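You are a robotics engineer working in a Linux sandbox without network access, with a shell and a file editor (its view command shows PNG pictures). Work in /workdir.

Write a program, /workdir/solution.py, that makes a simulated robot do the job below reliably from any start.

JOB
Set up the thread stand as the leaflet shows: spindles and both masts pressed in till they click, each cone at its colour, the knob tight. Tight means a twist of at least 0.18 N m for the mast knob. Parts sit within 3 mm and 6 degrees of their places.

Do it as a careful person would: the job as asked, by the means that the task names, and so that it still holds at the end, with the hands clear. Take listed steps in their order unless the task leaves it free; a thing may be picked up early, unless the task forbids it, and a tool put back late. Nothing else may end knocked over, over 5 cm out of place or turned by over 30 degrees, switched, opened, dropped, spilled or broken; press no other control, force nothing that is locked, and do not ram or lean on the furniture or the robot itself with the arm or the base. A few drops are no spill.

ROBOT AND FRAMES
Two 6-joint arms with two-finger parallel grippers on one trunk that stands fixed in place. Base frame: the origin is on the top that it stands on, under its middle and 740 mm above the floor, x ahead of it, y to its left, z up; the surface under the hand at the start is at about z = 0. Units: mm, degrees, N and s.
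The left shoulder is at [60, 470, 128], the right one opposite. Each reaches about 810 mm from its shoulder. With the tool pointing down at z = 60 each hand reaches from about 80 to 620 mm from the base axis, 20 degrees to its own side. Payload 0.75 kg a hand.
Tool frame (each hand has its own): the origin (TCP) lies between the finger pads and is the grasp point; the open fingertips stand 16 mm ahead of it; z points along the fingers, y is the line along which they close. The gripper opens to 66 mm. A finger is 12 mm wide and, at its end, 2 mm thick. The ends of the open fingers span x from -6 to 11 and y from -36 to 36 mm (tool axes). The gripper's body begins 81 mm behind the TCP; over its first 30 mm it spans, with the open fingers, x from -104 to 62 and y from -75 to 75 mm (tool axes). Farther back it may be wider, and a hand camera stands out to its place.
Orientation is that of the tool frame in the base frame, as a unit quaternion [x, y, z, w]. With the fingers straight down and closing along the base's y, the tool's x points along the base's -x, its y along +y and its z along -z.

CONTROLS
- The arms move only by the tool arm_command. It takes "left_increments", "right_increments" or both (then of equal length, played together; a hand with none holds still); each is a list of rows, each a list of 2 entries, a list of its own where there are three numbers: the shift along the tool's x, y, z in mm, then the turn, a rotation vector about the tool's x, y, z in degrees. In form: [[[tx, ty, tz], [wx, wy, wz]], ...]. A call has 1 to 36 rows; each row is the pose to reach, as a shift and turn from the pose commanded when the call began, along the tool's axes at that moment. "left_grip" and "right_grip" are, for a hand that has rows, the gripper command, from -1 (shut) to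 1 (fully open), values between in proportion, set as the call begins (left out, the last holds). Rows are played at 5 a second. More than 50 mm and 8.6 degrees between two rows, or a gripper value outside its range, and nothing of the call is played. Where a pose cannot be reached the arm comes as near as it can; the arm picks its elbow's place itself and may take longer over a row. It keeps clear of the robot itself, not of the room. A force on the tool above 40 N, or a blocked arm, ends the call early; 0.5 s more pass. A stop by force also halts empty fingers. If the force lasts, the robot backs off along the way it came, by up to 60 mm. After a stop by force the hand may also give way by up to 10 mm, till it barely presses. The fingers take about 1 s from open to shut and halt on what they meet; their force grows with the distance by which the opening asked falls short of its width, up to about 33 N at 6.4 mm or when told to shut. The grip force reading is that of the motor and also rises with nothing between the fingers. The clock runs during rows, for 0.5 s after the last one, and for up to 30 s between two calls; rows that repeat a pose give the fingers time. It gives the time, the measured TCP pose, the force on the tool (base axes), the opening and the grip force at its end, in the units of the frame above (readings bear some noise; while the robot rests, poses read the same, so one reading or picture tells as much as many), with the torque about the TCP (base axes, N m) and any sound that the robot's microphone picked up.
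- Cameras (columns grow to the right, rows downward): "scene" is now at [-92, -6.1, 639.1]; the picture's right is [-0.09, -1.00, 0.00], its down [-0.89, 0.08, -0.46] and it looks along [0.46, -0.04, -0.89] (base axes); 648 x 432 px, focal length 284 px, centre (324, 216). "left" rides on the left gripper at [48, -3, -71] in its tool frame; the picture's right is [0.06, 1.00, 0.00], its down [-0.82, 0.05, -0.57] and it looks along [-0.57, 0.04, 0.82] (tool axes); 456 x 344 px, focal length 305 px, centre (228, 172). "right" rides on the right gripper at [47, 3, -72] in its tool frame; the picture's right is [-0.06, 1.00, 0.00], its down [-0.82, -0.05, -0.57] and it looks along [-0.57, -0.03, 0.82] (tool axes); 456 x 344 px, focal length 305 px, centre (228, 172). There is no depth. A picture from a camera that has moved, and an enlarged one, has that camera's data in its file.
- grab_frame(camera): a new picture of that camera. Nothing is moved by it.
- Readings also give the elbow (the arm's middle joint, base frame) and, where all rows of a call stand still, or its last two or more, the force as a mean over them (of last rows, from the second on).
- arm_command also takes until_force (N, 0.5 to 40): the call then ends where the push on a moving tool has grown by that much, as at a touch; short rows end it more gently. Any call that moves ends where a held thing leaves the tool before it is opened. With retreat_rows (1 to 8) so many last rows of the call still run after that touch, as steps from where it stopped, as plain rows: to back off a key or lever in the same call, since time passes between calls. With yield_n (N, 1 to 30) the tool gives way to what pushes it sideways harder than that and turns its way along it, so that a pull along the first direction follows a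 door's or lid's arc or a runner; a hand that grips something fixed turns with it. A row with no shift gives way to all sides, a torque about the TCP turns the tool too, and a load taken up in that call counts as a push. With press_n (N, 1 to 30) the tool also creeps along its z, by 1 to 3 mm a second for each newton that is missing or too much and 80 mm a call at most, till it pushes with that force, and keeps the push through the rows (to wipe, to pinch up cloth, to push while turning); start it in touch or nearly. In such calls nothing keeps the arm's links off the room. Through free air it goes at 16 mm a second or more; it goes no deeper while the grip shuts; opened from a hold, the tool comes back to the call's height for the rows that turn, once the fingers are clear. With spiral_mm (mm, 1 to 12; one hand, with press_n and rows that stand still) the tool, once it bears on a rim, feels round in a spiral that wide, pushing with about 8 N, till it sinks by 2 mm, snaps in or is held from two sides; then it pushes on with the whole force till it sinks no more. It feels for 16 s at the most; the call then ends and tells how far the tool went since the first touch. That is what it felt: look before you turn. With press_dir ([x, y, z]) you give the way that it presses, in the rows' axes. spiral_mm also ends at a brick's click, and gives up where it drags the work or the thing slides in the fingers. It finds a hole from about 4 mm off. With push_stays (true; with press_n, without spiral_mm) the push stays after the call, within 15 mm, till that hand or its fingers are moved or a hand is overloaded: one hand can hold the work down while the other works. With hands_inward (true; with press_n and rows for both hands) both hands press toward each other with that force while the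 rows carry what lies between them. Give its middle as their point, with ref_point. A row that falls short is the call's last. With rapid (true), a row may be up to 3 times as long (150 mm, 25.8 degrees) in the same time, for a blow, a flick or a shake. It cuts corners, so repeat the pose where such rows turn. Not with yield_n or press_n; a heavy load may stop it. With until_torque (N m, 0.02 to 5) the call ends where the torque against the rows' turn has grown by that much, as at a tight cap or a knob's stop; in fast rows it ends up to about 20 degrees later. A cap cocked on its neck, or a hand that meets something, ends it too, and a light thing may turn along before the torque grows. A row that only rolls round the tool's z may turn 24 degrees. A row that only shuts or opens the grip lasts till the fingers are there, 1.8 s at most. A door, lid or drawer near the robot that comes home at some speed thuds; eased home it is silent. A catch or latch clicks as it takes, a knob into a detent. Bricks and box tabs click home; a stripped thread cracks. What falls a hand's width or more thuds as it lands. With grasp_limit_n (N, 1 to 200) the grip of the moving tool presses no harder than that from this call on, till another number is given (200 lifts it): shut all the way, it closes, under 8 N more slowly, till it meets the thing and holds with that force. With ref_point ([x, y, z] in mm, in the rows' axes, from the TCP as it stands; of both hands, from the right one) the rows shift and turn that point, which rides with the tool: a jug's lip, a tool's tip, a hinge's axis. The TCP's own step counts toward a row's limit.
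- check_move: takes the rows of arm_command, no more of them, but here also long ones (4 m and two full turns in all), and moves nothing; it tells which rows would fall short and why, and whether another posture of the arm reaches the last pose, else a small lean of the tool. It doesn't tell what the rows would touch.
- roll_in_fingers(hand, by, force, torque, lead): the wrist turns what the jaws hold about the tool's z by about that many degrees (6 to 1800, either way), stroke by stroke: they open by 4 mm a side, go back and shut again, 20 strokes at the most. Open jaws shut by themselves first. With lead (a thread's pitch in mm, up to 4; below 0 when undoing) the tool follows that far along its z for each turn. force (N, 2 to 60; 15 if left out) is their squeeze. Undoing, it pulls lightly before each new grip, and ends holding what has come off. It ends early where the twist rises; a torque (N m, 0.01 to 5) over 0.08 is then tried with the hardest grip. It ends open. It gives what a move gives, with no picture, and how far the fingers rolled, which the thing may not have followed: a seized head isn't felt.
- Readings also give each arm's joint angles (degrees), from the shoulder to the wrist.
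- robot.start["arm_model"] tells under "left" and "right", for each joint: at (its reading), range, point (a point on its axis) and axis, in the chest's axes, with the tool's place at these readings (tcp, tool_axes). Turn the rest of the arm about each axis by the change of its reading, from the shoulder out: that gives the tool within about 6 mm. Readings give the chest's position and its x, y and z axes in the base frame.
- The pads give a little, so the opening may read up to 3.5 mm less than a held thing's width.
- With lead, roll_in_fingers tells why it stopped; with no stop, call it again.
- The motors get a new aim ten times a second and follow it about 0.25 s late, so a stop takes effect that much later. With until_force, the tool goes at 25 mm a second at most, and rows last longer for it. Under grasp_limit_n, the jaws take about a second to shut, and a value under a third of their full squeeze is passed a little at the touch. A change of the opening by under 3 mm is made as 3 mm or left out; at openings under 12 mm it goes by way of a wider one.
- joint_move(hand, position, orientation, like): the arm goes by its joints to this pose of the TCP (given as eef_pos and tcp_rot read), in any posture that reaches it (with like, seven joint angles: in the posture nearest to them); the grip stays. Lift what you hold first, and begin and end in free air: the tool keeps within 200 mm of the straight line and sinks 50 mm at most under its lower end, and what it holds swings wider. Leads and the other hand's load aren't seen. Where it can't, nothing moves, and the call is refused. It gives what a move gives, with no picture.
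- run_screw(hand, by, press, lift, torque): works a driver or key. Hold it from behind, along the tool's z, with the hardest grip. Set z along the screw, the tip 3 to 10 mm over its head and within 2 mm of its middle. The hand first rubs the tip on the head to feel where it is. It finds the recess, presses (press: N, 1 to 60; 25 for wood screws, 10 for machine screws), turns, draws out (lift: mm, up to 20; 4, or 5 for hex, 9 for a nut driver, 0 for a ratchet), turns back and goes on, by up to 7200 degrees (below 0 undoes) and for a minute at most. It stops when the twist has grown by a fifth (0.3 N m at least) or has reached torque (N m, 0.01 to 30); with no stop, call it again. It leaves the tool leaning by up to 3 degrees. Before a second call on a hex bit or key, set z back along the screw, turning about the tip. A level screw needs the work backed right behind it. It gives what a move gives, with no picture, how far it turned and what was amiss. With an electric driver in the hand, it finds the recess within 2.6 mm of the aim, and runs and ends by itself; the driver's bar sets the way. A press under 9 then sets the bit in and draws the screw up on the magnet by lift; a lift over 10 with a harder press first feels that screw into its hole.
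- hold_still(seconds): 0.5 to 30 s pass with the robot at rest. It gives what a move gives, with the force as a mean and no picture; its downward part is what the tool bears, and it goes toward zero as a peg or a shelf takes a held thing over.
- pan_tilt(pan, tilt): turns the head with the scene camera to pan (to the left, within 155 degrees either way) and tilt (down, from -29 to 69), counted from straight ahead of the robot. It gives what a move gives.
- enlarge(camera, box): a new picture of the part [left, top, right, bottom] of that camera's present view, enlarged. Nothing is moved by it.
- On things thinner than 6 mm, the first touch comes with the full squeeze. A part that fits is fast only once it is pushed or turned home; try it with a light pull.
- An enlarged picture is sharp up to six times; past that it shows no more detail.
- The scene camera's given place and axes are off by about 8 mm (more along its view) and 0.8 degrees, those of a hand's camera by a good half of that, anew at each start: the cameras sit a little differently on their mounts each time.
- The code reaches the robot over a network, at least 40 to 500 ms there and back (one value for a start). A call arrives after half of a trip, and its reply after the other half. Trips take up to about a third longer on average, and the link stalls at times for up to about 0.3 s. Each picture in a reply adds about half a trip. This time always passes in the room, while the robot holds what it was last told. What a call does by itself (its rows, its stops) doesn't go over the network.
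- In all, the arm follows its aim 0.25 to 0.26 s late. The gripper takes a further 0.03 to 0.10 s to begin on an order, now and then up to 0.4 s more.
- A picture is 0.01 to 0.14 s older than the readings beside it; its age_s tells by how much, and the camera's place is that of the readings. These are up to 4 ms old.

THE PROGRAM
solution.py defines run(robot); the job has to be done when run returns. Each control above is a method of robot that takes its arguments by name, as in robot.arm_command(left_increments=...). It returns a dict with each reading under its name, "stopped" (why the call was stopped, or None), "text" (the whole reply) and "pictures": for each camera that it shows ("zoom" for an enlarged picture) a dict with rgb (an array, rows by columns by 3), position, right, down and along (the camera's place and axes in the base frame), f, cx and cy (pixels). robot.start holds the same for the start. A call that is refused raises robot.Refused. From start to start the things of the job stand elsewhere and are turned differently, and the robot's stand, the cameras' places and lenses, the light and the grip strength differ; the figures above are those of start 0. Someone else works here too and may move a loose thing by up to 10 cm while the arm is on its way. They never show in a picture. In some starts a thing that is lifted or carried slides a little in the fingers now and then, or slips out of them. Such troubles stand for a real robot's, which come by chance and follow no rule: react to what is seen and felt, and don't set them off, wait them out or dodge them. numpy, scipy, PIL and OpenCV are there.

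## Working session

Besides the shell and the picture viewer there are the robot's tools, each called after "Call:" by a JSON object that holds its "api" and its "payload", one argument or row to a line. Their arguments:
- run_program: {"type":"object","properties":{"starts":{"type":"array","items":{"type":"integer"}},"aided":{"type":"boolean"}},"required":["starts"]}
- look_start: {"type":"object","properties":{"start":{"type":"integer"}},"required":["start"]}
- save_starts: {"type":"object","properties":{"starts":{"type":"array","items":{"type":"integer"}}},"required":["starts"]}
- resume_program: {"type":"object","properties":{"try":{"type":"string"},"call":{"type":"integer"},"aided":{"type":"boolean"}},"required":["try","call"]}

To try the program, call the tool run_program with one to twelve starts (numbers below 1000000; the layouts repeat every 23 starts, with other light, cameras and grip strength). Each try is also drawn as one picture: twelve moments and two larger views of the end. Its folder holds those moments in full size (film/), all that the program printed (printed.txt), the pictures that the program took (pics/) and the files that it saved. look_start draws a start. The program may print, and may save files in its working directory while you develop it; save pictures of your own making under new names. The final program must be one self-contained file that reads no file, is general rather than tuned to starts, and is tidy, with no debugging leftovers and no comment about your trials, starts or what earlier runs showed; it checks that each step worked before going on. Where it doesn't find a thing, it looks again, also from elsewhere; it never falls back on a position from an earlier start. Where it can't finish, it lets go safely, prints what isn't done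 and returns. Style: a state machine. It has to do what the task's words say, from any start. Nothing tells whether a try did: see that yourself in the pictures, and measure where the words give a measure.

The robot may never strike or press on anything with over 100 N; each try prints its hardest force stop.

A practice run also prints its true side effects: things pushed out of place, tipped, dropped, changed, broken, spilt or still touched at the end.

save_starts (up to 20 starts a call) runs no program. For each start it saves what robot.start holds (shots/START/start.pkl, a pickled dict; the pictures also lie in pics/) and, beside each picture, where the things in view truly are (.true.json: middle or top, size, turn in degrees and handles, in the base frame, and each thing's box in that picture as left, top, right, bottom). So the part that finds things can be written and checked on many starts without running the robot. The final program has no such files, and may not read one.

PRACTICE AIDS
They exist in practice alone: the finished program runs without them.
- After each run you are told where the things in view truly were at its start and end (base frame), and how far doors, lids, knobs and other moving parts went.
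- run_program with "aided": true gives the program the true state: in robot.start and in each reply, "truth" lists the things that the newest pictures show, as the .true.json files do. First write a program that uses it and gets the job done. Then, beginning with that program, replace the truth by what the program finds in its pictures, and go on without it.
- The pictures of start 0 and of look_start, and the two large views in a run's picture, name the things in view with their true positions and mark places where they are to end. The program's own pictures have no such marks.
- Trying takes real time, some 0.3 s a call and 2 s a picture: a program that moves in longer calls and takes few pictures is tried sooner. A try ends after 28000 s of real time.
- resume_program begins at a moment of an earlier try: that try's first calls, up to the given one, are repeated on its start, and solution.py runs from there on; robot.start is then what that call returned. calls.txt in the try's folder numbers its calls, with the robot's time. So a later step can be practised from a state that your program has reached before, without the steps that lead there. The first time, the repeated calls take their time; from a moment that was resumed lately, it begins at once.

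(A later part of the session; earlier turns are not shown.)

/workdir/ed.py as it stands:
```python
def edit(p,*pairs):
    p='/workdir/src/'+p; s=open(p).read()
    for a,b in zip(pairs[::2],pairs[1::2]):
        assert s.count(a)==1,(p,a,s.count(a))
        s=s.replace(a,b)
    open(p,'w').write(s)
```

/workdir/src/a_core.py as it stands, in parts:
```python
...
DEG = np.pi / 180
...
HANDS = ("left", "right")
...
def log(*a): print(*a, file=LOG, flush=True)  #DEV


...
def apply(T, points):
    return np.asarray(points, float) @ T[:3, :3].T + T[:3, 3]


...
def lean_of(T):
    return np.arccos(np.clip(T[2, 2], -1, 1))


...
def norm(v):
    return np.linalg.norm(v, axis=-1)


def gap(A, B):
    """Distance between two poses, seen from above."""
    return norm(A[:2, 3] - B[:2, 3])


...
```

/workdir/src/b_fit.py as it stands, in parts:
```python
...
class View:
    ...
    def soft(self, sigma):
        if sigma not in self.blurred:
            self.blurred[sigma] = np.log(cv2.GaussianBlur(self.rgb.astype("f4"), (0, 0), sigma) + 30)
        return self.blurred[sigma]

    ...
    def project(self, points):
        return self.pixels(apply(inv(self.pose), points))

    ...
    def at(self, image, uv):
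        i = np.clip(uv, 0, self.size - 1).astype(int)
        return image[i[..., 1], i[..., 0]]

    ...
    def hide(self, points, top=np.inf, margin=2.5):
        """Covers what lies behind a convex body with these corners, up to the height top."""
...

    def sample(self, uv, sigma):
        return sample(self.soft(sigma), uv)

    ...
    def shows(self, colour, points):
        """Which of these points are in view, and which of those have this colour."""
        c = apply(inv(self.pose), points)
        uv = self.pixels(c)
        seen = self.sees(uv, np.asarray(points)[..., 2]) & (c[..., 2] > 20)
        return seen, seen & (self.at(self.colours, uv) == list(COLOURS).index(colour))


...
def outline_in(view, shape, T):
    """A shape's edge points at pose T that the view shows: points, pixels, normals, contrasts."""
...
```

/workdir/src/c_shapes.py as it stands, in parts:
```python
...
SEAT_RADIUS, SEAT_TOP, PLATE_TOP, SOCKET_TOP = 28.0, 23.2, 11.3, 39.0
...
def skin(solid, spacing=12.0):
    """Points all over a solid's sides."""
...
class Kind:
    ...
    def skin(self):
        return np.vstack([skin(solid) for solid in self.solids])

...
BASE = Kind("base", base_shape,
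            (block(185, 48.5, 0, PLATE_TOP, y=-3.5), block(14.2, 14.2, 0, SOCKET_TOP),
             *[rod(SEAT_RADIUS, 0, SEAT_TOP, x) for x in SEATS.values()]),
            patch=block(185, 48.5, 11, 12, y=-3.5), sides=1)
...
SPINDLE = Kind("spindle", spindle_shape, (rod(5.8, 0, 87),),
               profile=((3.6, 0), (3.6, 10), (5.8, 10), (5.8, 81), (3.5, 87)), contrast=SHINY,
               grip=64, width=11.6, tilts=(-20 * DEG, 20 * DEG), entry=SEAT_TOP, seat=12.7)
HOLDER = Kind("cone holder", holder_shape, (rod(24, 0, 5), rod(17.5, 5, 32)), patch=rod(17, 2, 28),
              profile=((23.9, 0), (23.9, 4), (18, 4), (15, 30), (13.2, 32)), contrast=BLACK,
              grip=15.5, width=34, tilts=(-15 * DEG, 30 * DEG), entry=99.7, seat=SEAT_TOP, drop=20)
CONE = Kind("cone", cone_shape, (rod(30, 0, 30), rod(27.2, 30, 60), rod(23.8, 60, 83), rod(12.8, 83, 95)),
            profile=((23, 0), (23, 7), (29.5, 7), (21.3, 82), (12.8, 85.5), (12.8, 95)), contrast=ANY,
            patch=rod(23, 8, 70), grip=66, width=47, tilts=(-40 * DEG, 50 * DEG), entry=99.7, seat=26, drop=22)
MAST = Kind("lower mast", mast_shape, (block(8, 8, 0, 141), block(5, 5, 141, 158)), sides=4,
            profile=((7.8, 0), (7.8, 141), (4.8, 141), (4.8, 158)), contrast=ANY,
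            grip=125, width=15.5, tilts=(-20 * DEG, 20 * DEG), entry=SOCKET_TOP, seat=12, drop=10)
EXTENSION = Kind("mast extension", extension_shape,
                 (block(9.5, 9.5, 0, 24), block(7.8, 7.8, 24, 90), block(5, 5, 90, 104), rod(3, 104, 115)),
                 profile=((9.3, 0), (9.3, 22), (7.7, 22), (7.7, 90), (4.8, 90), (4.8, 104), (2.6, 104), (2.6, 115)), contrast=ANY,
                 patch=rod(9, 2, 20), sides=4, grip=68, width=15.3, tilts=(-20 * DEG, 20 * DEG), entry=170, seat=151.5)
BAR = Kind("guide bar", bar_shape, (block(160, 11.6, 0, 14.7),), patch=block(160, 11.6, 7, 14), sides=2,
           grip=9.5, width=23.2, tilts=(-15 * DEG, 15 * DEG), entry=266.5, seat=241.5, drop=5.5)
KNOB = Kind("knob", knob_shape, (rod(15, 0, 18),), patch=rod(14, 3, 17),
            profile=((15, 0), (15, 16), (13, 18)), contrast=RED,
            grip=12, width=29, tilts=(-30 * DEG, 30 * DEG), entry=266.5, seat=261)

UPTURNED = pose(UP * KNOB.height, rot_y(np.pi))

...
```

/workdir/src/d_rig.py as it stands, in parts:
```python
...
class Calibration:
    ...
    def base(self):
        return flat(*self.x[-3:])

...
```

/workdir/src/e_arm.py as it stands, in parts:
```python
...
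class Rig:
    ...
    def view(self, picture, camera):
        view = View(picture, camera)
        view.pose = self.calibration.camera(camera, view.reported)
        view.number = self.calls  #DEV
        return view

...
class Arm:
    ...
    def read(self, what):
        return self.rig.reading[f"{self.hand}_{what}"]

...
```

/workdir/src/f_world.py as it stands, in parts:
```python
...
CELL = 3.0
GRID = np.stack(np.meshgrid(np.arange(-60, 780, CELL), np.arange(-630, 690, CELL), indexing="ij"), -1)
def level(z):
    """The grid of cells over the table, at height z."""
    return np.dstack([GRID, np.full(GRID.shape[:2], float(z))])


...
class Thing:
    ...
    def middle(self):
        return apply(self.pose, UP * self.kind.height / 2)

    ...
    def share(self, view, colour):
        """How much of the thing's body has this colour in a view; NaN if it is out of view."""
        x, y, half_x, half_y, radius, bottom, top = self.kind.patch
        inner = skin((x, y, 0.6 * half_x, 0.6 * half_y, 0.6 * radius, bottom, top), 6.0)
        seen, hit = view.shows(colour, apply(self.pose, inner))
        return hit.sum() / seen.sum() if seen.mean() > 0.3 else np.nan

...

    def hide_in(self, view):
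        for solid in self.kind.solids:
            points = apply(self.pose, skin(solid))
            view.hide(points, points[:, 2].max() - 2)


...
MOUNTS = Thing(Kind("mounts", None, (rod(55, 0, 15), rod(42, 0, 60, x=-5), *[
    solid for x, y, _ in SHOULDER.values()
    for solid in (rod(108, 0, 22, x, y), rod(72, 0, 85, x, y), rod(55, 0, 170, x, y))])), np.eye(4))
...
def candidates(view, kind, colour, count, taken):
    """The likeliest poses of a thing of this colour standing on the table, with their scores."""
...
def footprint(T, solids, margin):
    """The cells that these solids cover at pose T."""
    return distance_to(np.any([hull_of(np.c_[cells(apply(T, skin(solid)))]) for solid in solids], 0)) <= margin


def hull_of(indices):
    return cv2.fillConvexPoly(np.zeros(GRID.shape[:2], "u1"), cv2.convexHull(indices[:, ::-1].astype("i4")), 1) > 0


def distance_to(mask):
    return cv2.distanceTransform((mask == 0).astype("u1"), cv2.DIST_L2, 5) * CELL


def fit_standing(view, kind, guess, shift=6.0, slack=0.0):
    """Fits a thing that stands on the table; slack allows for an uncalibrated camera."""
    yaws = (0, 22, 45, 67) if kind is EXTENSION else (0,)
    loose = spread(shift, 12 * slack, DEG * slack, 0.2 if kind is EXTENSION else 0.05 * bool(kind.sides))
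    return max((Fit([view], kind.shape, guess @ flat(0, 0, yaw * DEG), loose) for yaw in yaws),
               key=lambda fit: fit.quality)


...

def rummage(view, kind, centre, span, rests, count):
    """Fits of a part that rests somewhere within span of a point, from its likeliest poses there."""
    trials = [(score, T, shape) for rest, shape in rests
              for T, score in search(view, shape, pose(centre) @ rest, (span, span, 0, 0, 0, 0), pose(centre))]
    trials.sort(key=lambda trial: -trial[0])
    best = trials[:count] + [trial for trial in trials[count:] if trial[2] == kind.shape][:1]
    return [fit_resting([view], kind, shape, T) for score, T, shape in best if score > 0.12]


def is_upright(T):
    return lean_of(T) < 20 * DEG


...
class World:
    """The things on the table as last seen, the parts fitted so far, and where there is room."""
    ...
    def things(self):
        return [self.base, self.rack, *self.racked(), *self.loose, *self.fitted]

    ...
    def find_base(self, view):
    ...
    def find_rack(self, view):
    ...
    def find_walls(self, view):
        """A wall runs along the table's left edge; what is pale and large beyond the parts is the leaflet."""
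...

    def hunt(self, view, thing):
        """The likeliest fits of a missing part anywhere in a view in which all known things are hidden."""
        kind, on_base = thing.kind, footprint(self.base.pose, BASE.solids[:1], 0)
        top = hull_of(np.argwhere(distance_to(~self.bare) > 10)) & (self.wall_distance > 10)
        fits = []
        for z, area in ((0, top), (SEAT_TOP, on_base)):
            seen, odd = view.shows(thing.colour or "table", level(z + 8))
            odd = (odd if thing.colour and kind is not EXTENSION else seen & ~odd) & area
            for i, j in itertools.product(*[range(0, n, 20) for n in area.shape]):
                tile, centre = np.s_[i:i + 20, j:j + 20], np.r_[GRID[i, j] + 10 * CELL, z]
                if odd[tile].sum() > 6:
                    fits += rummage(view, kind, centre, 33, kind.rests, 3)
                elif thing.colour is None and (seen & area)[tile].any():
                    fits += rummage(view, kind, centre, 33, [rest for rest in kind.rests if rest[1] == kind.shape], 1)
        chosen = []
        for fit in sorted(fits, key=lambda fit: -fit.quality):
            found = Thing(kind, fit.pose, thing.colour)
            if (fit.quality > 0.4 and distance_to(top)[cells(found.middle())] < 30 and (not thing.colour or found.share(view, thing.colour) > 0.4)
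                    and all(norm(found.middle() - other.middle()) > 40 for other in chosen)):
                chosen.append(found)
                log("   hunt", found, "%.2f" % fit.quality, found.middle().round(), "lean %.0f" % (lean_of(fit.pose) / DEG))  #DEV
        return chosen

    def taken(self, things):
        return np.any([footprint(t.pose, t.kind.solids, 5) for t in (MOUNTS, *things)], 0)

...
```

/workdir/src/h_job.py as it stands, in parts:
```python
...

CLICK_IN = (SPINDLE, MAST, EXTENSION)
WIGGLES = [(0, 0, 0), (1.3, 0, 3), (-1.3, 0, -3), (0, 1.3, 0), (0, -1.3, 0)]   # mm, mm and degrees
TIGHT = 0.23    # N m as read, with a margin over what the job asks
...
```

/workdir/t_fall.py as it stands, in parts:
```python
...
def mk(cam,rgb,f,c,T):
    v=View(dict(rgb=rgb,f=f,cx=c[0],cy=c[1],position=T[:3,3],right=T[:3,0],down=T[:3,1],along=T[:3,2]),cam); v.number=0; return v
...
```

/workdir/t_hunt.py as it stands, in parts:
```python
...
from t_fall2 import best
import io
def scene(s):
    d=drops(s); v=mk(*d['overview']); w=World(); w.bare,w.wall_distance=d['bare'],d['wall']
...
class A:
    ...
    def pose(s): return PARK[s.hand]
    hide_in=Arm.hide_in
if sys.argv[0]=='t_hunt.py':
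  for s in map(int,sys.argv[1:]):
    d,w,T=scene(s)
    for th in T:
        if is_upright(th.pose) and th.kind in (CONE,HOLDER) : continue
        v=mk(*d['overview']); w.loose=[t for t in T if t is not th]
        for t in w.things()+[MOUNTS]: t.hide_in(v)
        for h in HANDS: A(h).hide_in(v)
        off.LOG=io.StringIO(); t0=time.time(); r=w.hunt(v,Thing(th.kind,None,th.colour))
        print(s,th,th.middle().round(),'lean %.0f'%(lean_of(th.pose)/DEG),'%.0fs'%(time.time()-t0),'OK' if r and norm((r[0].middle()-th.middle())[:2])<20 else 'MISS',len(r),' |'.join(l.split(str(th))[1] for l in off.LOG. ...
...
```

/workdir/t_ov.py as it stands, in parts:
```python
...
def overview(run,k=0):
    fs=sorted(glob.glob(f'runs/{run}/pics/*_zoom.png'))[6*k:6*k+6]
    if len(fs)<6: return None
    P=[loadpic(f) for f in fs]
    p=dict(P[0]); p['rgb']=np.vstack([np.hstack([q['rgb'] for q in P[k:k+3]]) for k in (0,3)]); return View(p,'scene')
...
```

View /workdir/view/m.png

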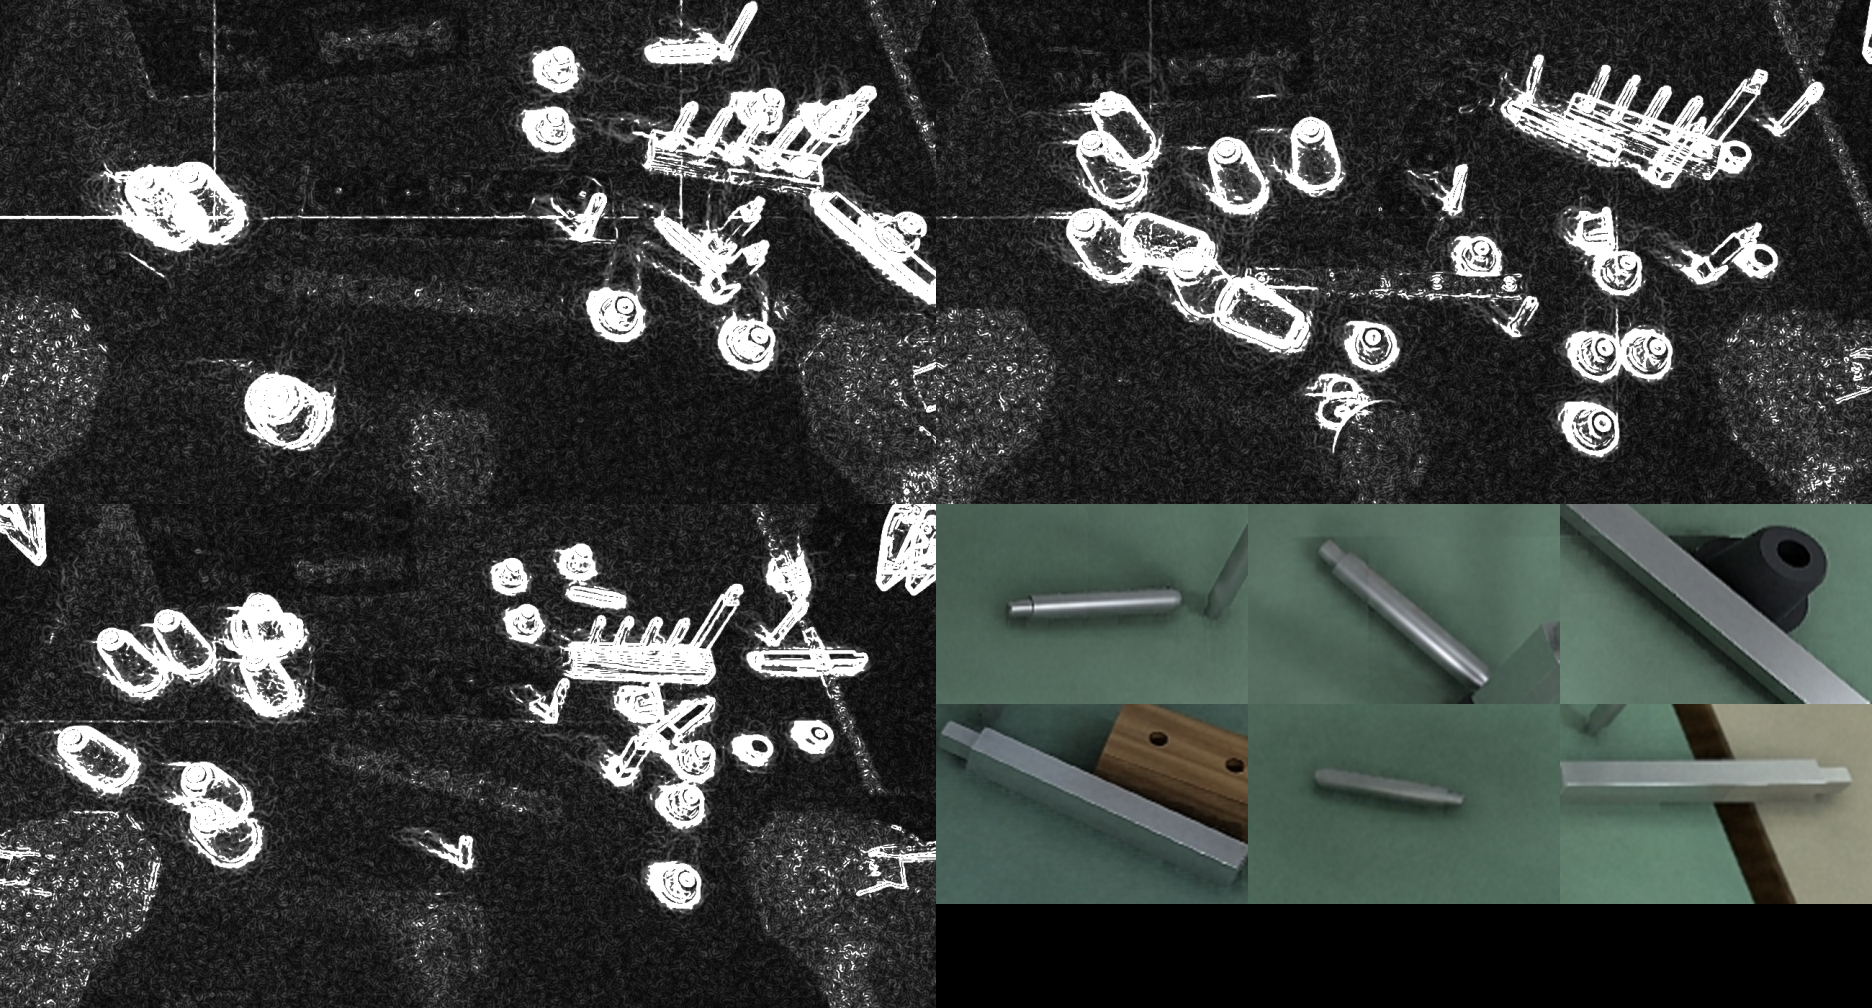

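```bash
cd /workdir && python3 - <<'EOF'
from ed import edit
edit('b_fit.py','''    def sample(self, uv, sigma):
        return sample''','''    def hide_sameness(self, earlier=None):
        """Covers all but the surroundings of edges that an earlier view from the same place does not have."""
        change = self.soft(1.5) - (earlier.soft(1.5) if earlier else 0)
        slope = norm(np.dstack(np.gradient(change, axis=(0, 1))))
        busy = cv2.blur((slope > 4 * np.median(slope)).astype("f4"), (11, 11)) > 0.42
        self.cover[cv2.dilate(busy.astype("u1"), np.ones((15, 15))) == 0] = np.inf

    def sample(self, uv, sigma):
        return sample''')
edit('f_world.py','''    def hide_in(self, view):
        for solid in self.kind.solids:
            points = apply(self.pose, skin(solid))
            view.hide(points, points[:, 2].max() - 2)
''','''    def hide_in(self, view, above=-2.0):
        for solid in self.kind.solids:
            points = apply(self.pose, skin(solid))
            view.hide(points, points[:, 2].max() + above)
''',
'''            seen, odd = view.shows(thing.colour or "table", level(z + 8))
            odd = (odd if thing.colour and kind is not EXTENSION else seen & ~odd) & area
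            for i, j in itertools.product(*[range(0, n, 20) for n in area.shape]):
                tile, centre = np.s_[i:i + 20, j:j + 20], np.r_[GRID[i, j] + 10 * CELL, z]
                if odd[tile].sum() > 6:
                    fits += rummage(view, kind, centre, 33, kind.rests, 3)
                elif thing.colour is None and (seen & area)[tile].any():
                    fits += rummage(view, kind, centre, 33, [rest for rest in kind.rests if rest[1] == kind.shape], 1)
''','''            seen, coloured = view.shows(thing.colour or "table", level(z + 8))
            likely = (seen if kind in CLICK_IN else coloured) & area
            for i, j in itertools.product(*[range(0, n, 20) for n in area.shape]):
                if likely[i:i + 20, j:j + 20].sum() > 6:
                    fits += rummage(view, kind, np.r_[GRID[i, j] + 10 * CELL, z], 33, 3)
''','fit.quality > 0.4 and distance_to','fit.quality > 0.33 and distance_to',
'def rummage(view, kind, centre, span, rests, count):','def rummage(view, kind, centre, span, count):','for rest, shape in rests\n','for rest, shape in kind.rests\n')
edit('h_job.py','CLICK_IN = (SPINDLE, MAST, EXTENSION)\n','')
edit('c_shapes.py','UPTURNED = pose(','CLICK_IN = (SPINDLE, MAST, EXTENSION)\nUPTURNED = pose(')
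s=open('t_hunt.py').read().replace("t.hide_in(v)\n","t.hide_in(v,-2 if t is w.base else 200)\n        v.hide_sameness(ref)\n").replace("    d,w,T=scene(s)\n","    d,w,T=scene(s); ref=overview(f'034_start{s}'); w.find_rack(mk(*d['overview']))\n").replace("import io","import io\nfrom t_ov import overview").replace("(CONE,HOLDER) : continue","(CONE,HOLDER,BAR) : continue");open('t_hunt.py','w').write(s)
EOF
(timeout 280 python3 t_hunt.py 0 > h0.txt 2>&1; timeout 250 python3 t_hunt.py 9 > h9.txt 2>&1) & timeout 500 python3 t_hunt.py 13; wait; cat h0.txt h9.txt
```

```text
13 orange cone [458. 290.  26.] lean 96 3s OK 2  0.78 [459. 290.  25.] lean 96 | 0.47 [483. 326.  25.] lean 97
13 cone holder [ 580. -553.   19.] lean 109 3s OK 1  0.47 [ 580. -554.   19.] lean 109
13 cone holder [ 334. -272.   19.] lean 110 2s OK 1  0.67 [ 334. -272.   18.] lean 109
13 spindle [ 558. -234.    6.] lean 91 24s MISS 14  0.63 [ 457. -490.   44.] lean 0 | 0.54 [ 559. -234.    6.] lean 90 | 0.45 [430. 272.  44.] lean 0
13 spindle [103. -14.  44.] lean 0 23s OK 12  0.87 [103. -14.  44.] lean 0 | 0.63 [ 457. -490.   44.] lean 0 | 0.45 [430. 272.  44.] lean 0
13 spindle [ 311. -139.   55.] lean 0 25s MISS 13  0.63 [ 457. -490.   44.] lean 0 | 0.45 [430. 272.  44.] lean 0 | 0.44 [ 468. -238.   44.] lean 0
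13 spindle [ 462. -496.   44.] lean 0 22s OK 12  0.67 [ 464. -497.   44.] lean 0 | 0.45 [430. 272.  44.] lean 0 | 0.44 [ 468. -238.   44.] lean 0
13 lower mast [ 422. -540.    8.] lean 90 51s OK 8  0.99 [ 422. -540.    8.] lean 90 | 0.60 [ 421. -486.    8.] lean 90 | 0.46 [ 511. -544.    8.] lean 90
13 mast extension [ 311. -328.    9.] lean 91 53s OK 1  0.51 [ 304. -317.    9.] lean 91
13 knob [ 288. -502.    9.] lean 0 1s OK 1  0.77 [ 284. -497.   15.] lean 90
0 spindle [ 243. -149.   55.] lean 0 18s MISS 4  0.56 [ 540. -372.   44.] lean 0 | 0.51 [ 222. -219.   43.] lean 0 | 0.37 [ 170. -264.   43.] lean 0
0 spindle [ 547. -377.   44.] lean 0 18s MISS 5  0.51 [ 222. -219.   43.] lean 0 | 0.45 [ 540. -372.   44.] lean 0 | 0.37 [ 170. -264.   43.] lean 0
0 spindle [ 549. -316.    5.] lean 91 17s MISS 5  0.56 [ 540. -372.   44.] lean 0 | 0.51 [ 222. -219.   43.] lean 0 | 0.46 [ 548. -315.    6.] lean 90
0 spindle [ 239. -279.    6.] lean 90 16s OK 5  0.90 [ 238. -279.    6.] lean 90 | 0.56 [ 540. -372.   44.] lean 0 | 0.51 [ 222. -219.   43.] lean 0
0 lower mast [ 240. -495.    7.] lean 90 31s OK 4  0.52 [ 244. -476.    8.] lean 90 | 0.46 [ 203. -508.    8.] lean 90 | 0.44 [ 158. -271.   79.] lean 0
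0 mast extension [ 185. -299.   58.] lean 0 28s OK 1  0.67 [ 184. -298.   58.] lean 0
0 knob [ 163. -373.    9.] lean 0 0s MISS 0 
9 cone holder [ 266. -257.   19.] lean 110 1s OK 1  0.62 [ 264. -256.   19.] lean 109
9 teal cone [149. 135.  26.] lean 96 3s OK 1  0.80 [149. 135.  25.] lean 96
9 cone holder [60. 46. 18.] lean 109 2s OK 1  0.81 [59. 45. 19.] lean 109
9 yellow cone [239. 255.  26.] lean 96 4s OK 1  0.82 [239. 255.  25.] lean 96
9 spindle [ 143. -149.   44.] lean 0 29s MISS 8  0.65 [290. -83.  67.] lean 0 | 0.50 [ 429. -538.   44.] lean 0 | 0.41 [ 201. -111.   44.] lean 0
9 spindle [307. -87.  44.] lean 0 29s OK 8  0.71 [307. -87.  44.] lean 0 | 0.50 [ 429. -538.   44.] lean 0 | 0.41 [ 201. -111.   44.] lean 0
9 spindle [ 479. -197.   44.] lean 0 26s OK 10  0.81 [ 479. -197.   44.] lean 0 | 0.65 [ 544. -219.    6.] lean 90 | 0.65 [290. -83.  67.] lean 0
9 spindle [ 434. -544.   44.] lean 0 26s MISS 10  0.65 [290. -83.  67.] lean 0 | 0.63 [ 476. -571.    6.] lean 90 | 0.45 [ 512. -620.    6.] lean 90
9 lower mast [ 425. -240.    8.] lean 90 49s OK 3  0.98 [ 425. -240.    8.] lean 90 | 0.68 [ 451. -198.    8.] lean 90 | 0.37 [ 361. -304.    8.] lean 90
9 mast extension [ 355. -363.   58.] lean 0 38s OK 1  0.47 [ 356. -362.   58.] lean 0
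9 knob [ 385. -464.    9.] lean 0 0s OK 1  0.87 [ 385. -464.    9.] lean 0
```

```bash
cd /workdir && python3 - <<'EOF'
from ed import edit
s=open('src/b_fit.py').read()
a=s.index('    def hide_sameness'); b=s.index('    def sample(self, uv, sigma):')
s=s[:a]+'''    def news(self, earlier=None):
        """The pixels near uncovered edges, but for those that an earlier view from the same place has too."""
        busy = self.cover == -np.inf
        for image in (self.soft(1.5), self.soft(1.5) - (earlier.soft(1.5) if earlier else 0)):
            slope = norm(np.dstack(np.gradient(image, axis=(0, 1))))
            busy &= slope > 3.5 * np.median(slope)
        return cv2.dilate((cv2.blur(busy.astype("f4"), (11, 11)) > 0.25).astype("u1"), np.ones((9, 9))) > 0

'''+s[b:]
open('src/b_fit.py','w').write(s)
s=open('src/f_world.py').read()
a=s.index('    def hunt(self'); b=s.index('    def taken(self')
s=s[:a]+'''    def hunt(self, view, thing, earlier=None):
        """The likeliest poses of a missing part in a view, the best first."""
        for known in [MOUNTS] + self.things()[1:]:
            known.hide_in(view)
        kind, news, fits = thing.kind, view.news(earlier), []
        self.base.hide_in(view)
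        top = hull_of(np.argwhere(distance_to(~self.bare) > 10)) & (self.wall_distance > 10)
        for z, area in ((0, top), (SEAT_TOP, footprint(self.base.pose, BASE.solids[:1], 0))):
            seen, coloured = view.shows(thing.colour or "table", level(z + 8))
            likely = (seen if kind in CLICK_IN else coloured) & area & view.at(news, view.project(level(z + 8)))
            for i, j in itertools.product(*[range(0, n, 20) for n in area.shape]):
                if likely[i:i + 20, j:j + 20].sum() > 6:
                    fits += rummage(view, kind, np.r_[GRID[i, j] + 10 * CELL, z], 33, 3)
        fits = [fit for fit in fits if fit.quality > 0.33]
        for fit in fits:
            fit.quality *= view.at(news, outline_in(view, fit.shape, fit.pose)[1]).mean()
        chosen = []
        for fit in sorted(fits, key=lambda fit: -fit.quality):
            found = Thing(kind, fit.pose, thing.colour)
            if (fit.quality > 0.3 and (not thing.colour or found.share(view, thing.colour) > 0.4)
                    and all(norm(view.project(found.middle()) - view.project(t.middle())) > 30 for t in chosen)):
                chosen.append(found)
                log("   hunt", found, "%.2f" % fit.quality, found.middle().round(), "lean %.0f" % (lean_of(fit.pose) / DEG))  #DEV
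        return chosen

'''+s[b:]
open('src/f_world.py','w').write(s)
edit('f_world.py','def hide_in(self, view, above=-2.0):','def hide_in(self, view):','points[:, 2].max() + above','points[:, 2].max() - 2')
s=open('t_hunt.py').read()
a=s.index("        for t in w.things()+");b=s.index("        for h in HANDS")
s=(s[:a]+s[b:]).replace("Thing(th.kind,None,th.colour))","Thing(th.kind,None,th.colour),ref)");open('t_hunt.py','w').write(s)
EOF
(timeout 280 python3 t_hunt.py 0 > h0.txt 2>&1; timeout 250 python3 t_hunt.py 9 > h9.txt 2>&1) & timeout 500 python3 t_hunt.py 13; wait; cat h0.txt h9.txt
```

```text
13 orange cone [458. 290.  26.] lean 96 4s OK 1  0.78 [459. 290.  25.] lean 96
13 cone holder [ 580. -553.   19.] lean 109 3s OK 1  0.47 [ 580. -554.   19.] lean 109
13 cone holder [ 334. -272.   19.] lean 110 4s OK 1  0.67 [ 334. -272.   18.] lean 109
13 spindle [ 558. -234.    6.] lean 91 25s OK 2  0.54 [ 559. -234.    6.] lean 90 | 0.34 [ 326. -306.    6.] lean 90
13 spindle [103. -14.  44.] lean 0 28s OK 2  0.87 [103. -14.  44.] lean 0 | 0.34 [ 326. -306.    6.] lean 90
13 spindle [ 311. -139.   55.] lean 0 29s OK 2  0.73 [ 302. -136.   67.] lean 0 | 0.34 [ 326. -306.    6.] lean 90
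13 spindle [ 462. -496.   44.] lean 0 26s OK 3  0.67 [ 464. -497.   44.] lean 0 | 0.43 [ 556. -569.    6.] lean 90 | 0.34 [ 326. -306.    6.] lean 90
13 lower mast [ 422. -540.    8.] lean 90 54s OK 6  0.98 [ 422. -540.    8.] lean 90 | 0.38 [ 420. -452.    8.] lean 90 | 0.37 [ 511. -544.    8.] lean 90
13 mast extension [ 311. -328.    9.] lean 91 50s OK 1  0.82 [ 311. -328.    9.] lean 91
13 knob [ 288. -502.    9.] lean 0 3s OK 1  1.00 [ 290. -506.    4.] lean 180
0 spindle [ 243. -149.   55.] lean 0 16s OK 3  0.56 [ 236. -146.   67.] lean 0 | 0.43 [ 297. -470.    6.] lean 90 | 0.41 [ 548. -317.    6.] lean 90
0 spindle [ 547. -377.   44.] lean 0 22s OK 3  0.69 [ 548. -377.   44.] lean 0 | 0.43 [ 297. -470.    6.] lean 90 | 0.41 [ 548. -317.    6.] lean 90
0 spindle [ 549. -316.    5.] lean 91 26s OK 2  0.46 [ 548. -315.    6.] lean 90 | 0.43 [ 297. -470.    6.] lean 90
0 spindle [ 239. -279.    6.] lean 90 26s OK 3  0.90 [ 238. -279.    6.] lean 90 | 0.43 [ 297. -470.    6.] lean 90 | 0.41 [ 548. -317.    6.] lean 90
0 lower mast [ 240. -495.    7.] lean 90 59s OK 5  0.52 [ 244. -476.    8.] lean 90 | 0.49 [ 223. -488.    8.] lean 90 | 0.47 [ 269. -453.    8.] lean 90
0 mast extension [ 185. -299.   58.] lean 0 49s OK 2  0.60 [ 184. -298.   57.] lean 0 | 0.34 [ 226. -274.    9.] lean 91
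0 knob [ 163. -373.    9.] lean 0 2s OK 1  0.31 [ 159. -368.   15.] lean 90
9 cone holder [ 266. -257.   19.] lean 110 3s OK 1  0.89 [ 265. -256.   19.] lean 109
9 teal cone [149. 135.  26.] lean 96 6s OK 1  0.76 [150. 135.  25.] lean 96
9 cone holder [60. 46. 18.] lean 109 5s OK 1  0.74 [59. 45. 19.] lean 109
9 yellow cone [239. 255.  26.] lean 96 7s OK 1  0.82 [239. 255.  25.] lean 96
9 spindle [ 143. -149.   44.] lean 0 30s OK 1  0.78 [ 144. -149.   44.] lean 0
9 spindle [307. -87.  44.] lean 0 28s OK 1  0.71 [307. -87.  44.] lean 0
9 spindle [ 479. -197.   44.] lean 0 32s OK 1  0.81 [ 479. -197.   44.] lean 0
9 spindle [ 434. -544.   44.] lean 0 29s OK 1  0.67 [ 435. -544.   44.] lean 0
9 lower mast [ 425. -240.    8.] lean 90 69s OK 3  0.96 [ 425. -240.    8.] lean 90 | 0.66 [ 408. -267.    8.] lean 90 | 0.62 [ 440. -215.    8.] lean 90
```

```bash
cd /workdir && cat > t_upq.py <<'EOF'
from t_hunt import *
import collections
Q=collections.defaultdict(list)
for run in sorted(glob.glob('runs/033*')+glob.glob('runs/032_start[14]')+glob.glob('runs/034*')):
    v=overview(run[5:]); w=World(); w.find_base(v); w.find_rack(v); w.bare=v.shows('table',level(0))[1]; w.find_walls(v)
    # calibrated pose is not known here: let the fit have some slack
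    taken=w.taken([w.base,w.rack])
    for kind,colour,count in w.WANTED[:-2]:
        for guess,score in candidates(v,kind,colour,count,taken):
            f=fit_standing(v,kind,guess,slack=0.3); Q[kind.name].append(round(float(f.quality),2)); taken|=w.taken([Thing(kind,f.pose)])
for k,q in Q.items(): print(k,sorted(q)[:12],len(q))
for s in (0,9,13):
    d,w,T=scene(s); v=mk(*d['overview'])
    for kind,colour,count in w.WANTED[1:-2]:
        for guess,score in candidates(v,kind,colour,count+1,w.taken([w.base])):
            f=fit_standing(v,kind,guess); near=min(T,key=lambda t:norm(t.middle()[:2]-f.pose[:2,3]))
            if score>.3 and not(near.kind is kind and is_upright(near.pose) and gap(near.pose,f.pose)<15): print(s,kind.name,colour,'%.2f %.2f'%(score,f.quality),'near',near,'lean %.0f'%(lean_of(near.pose)/DEG))
            elif kind is KNOB: print(s,'knob %.2f %.2f'%(score,f.quality))
EOF
python3 t_upq.py
```

```text
guide bar [0.67, 0.91, 0.92, 0.94, 0.99, 0.99, 0.99, 0.99, 1.0, 1.0, 1.0, 1.0] 13
cone [0.72, 0.76, 0.76, 0.77, 0.77, 0.78, 0.79, 0.79, 0.79, 0.8, 0.8, 0.81] 52
cone holder [0.52, 0.54, 0.55, 0.59, 0.62, 0.63, 0.63, 0.64, 0.74, 0.77, 0.77, 0.82] 52
knob [0.76, 0.79, 0.81, 0.83, 0.87, 0.87, 0.88, 0.89, 0.89, 0.9, 0.9, 0.92] 13
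mast extension [0.63, 0.63, 0.63, 0.73, 0.78, 0.79, 0.8, 0.82, 0.83, 0.84, 0.87, 0.92] 13
0 cone purple 0.33 0.15 near purple cone lean 0
0 cone holder black 0.71 0.10 near guide bar lean 0
0 cone holder black 0.71 0.10 near guide bar lean 0
0 knob 0.99 0.90
0 knob 0.04 0.33
0 mast extension black 0.75 0.09 near cone holder lean 0
9 cone teal 0.82 0.34 near teal cone lean 96
9 cone teal 0.41 0.16 near teal cone lean 96
9 cone purple 0.39 0.10 near purple cone lean 0
9 cone yellow 0.81 0.16 near yellow cone lean 96
9 cone yellow 0.38 0.19 near yellow cone lean 96
9 cone holder black 0.94 0.25 near cone holder lean 110
9 cone holder black 0.72 0.13 near guide bar lean 0
9 cone holder black 0.71 0.28 near cone holder lean 109
9 knob 0.79 0.87
9 knob 0.06 0.21
9 mast extension black 0.93 0.11 near cone holder lean 110
13 cone orange 0.50 0.30 near orange cone lean 96
13 cone orange 0.34 0.13 near orange cone lean 96
13 cone purple 0.49 0.15 near purple cone lean 0
13 cone yellow 0.35 0.12 near yellow cone lean 0
13 cone holder black 0.91 0.32 near cone holder lean 110
13 cone holder black 0.72 0.14 near guide bar lean 0
13 cone holder black 0.71 0.09 near guide bar lean 0
13 knob 0.97 0.71
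13 knob 0.05 0.28
13 mast extension black 0.88 0.31 near cone holder lean 110
13 mast extension black 0.85 0.36 near mast extension lean 91
```

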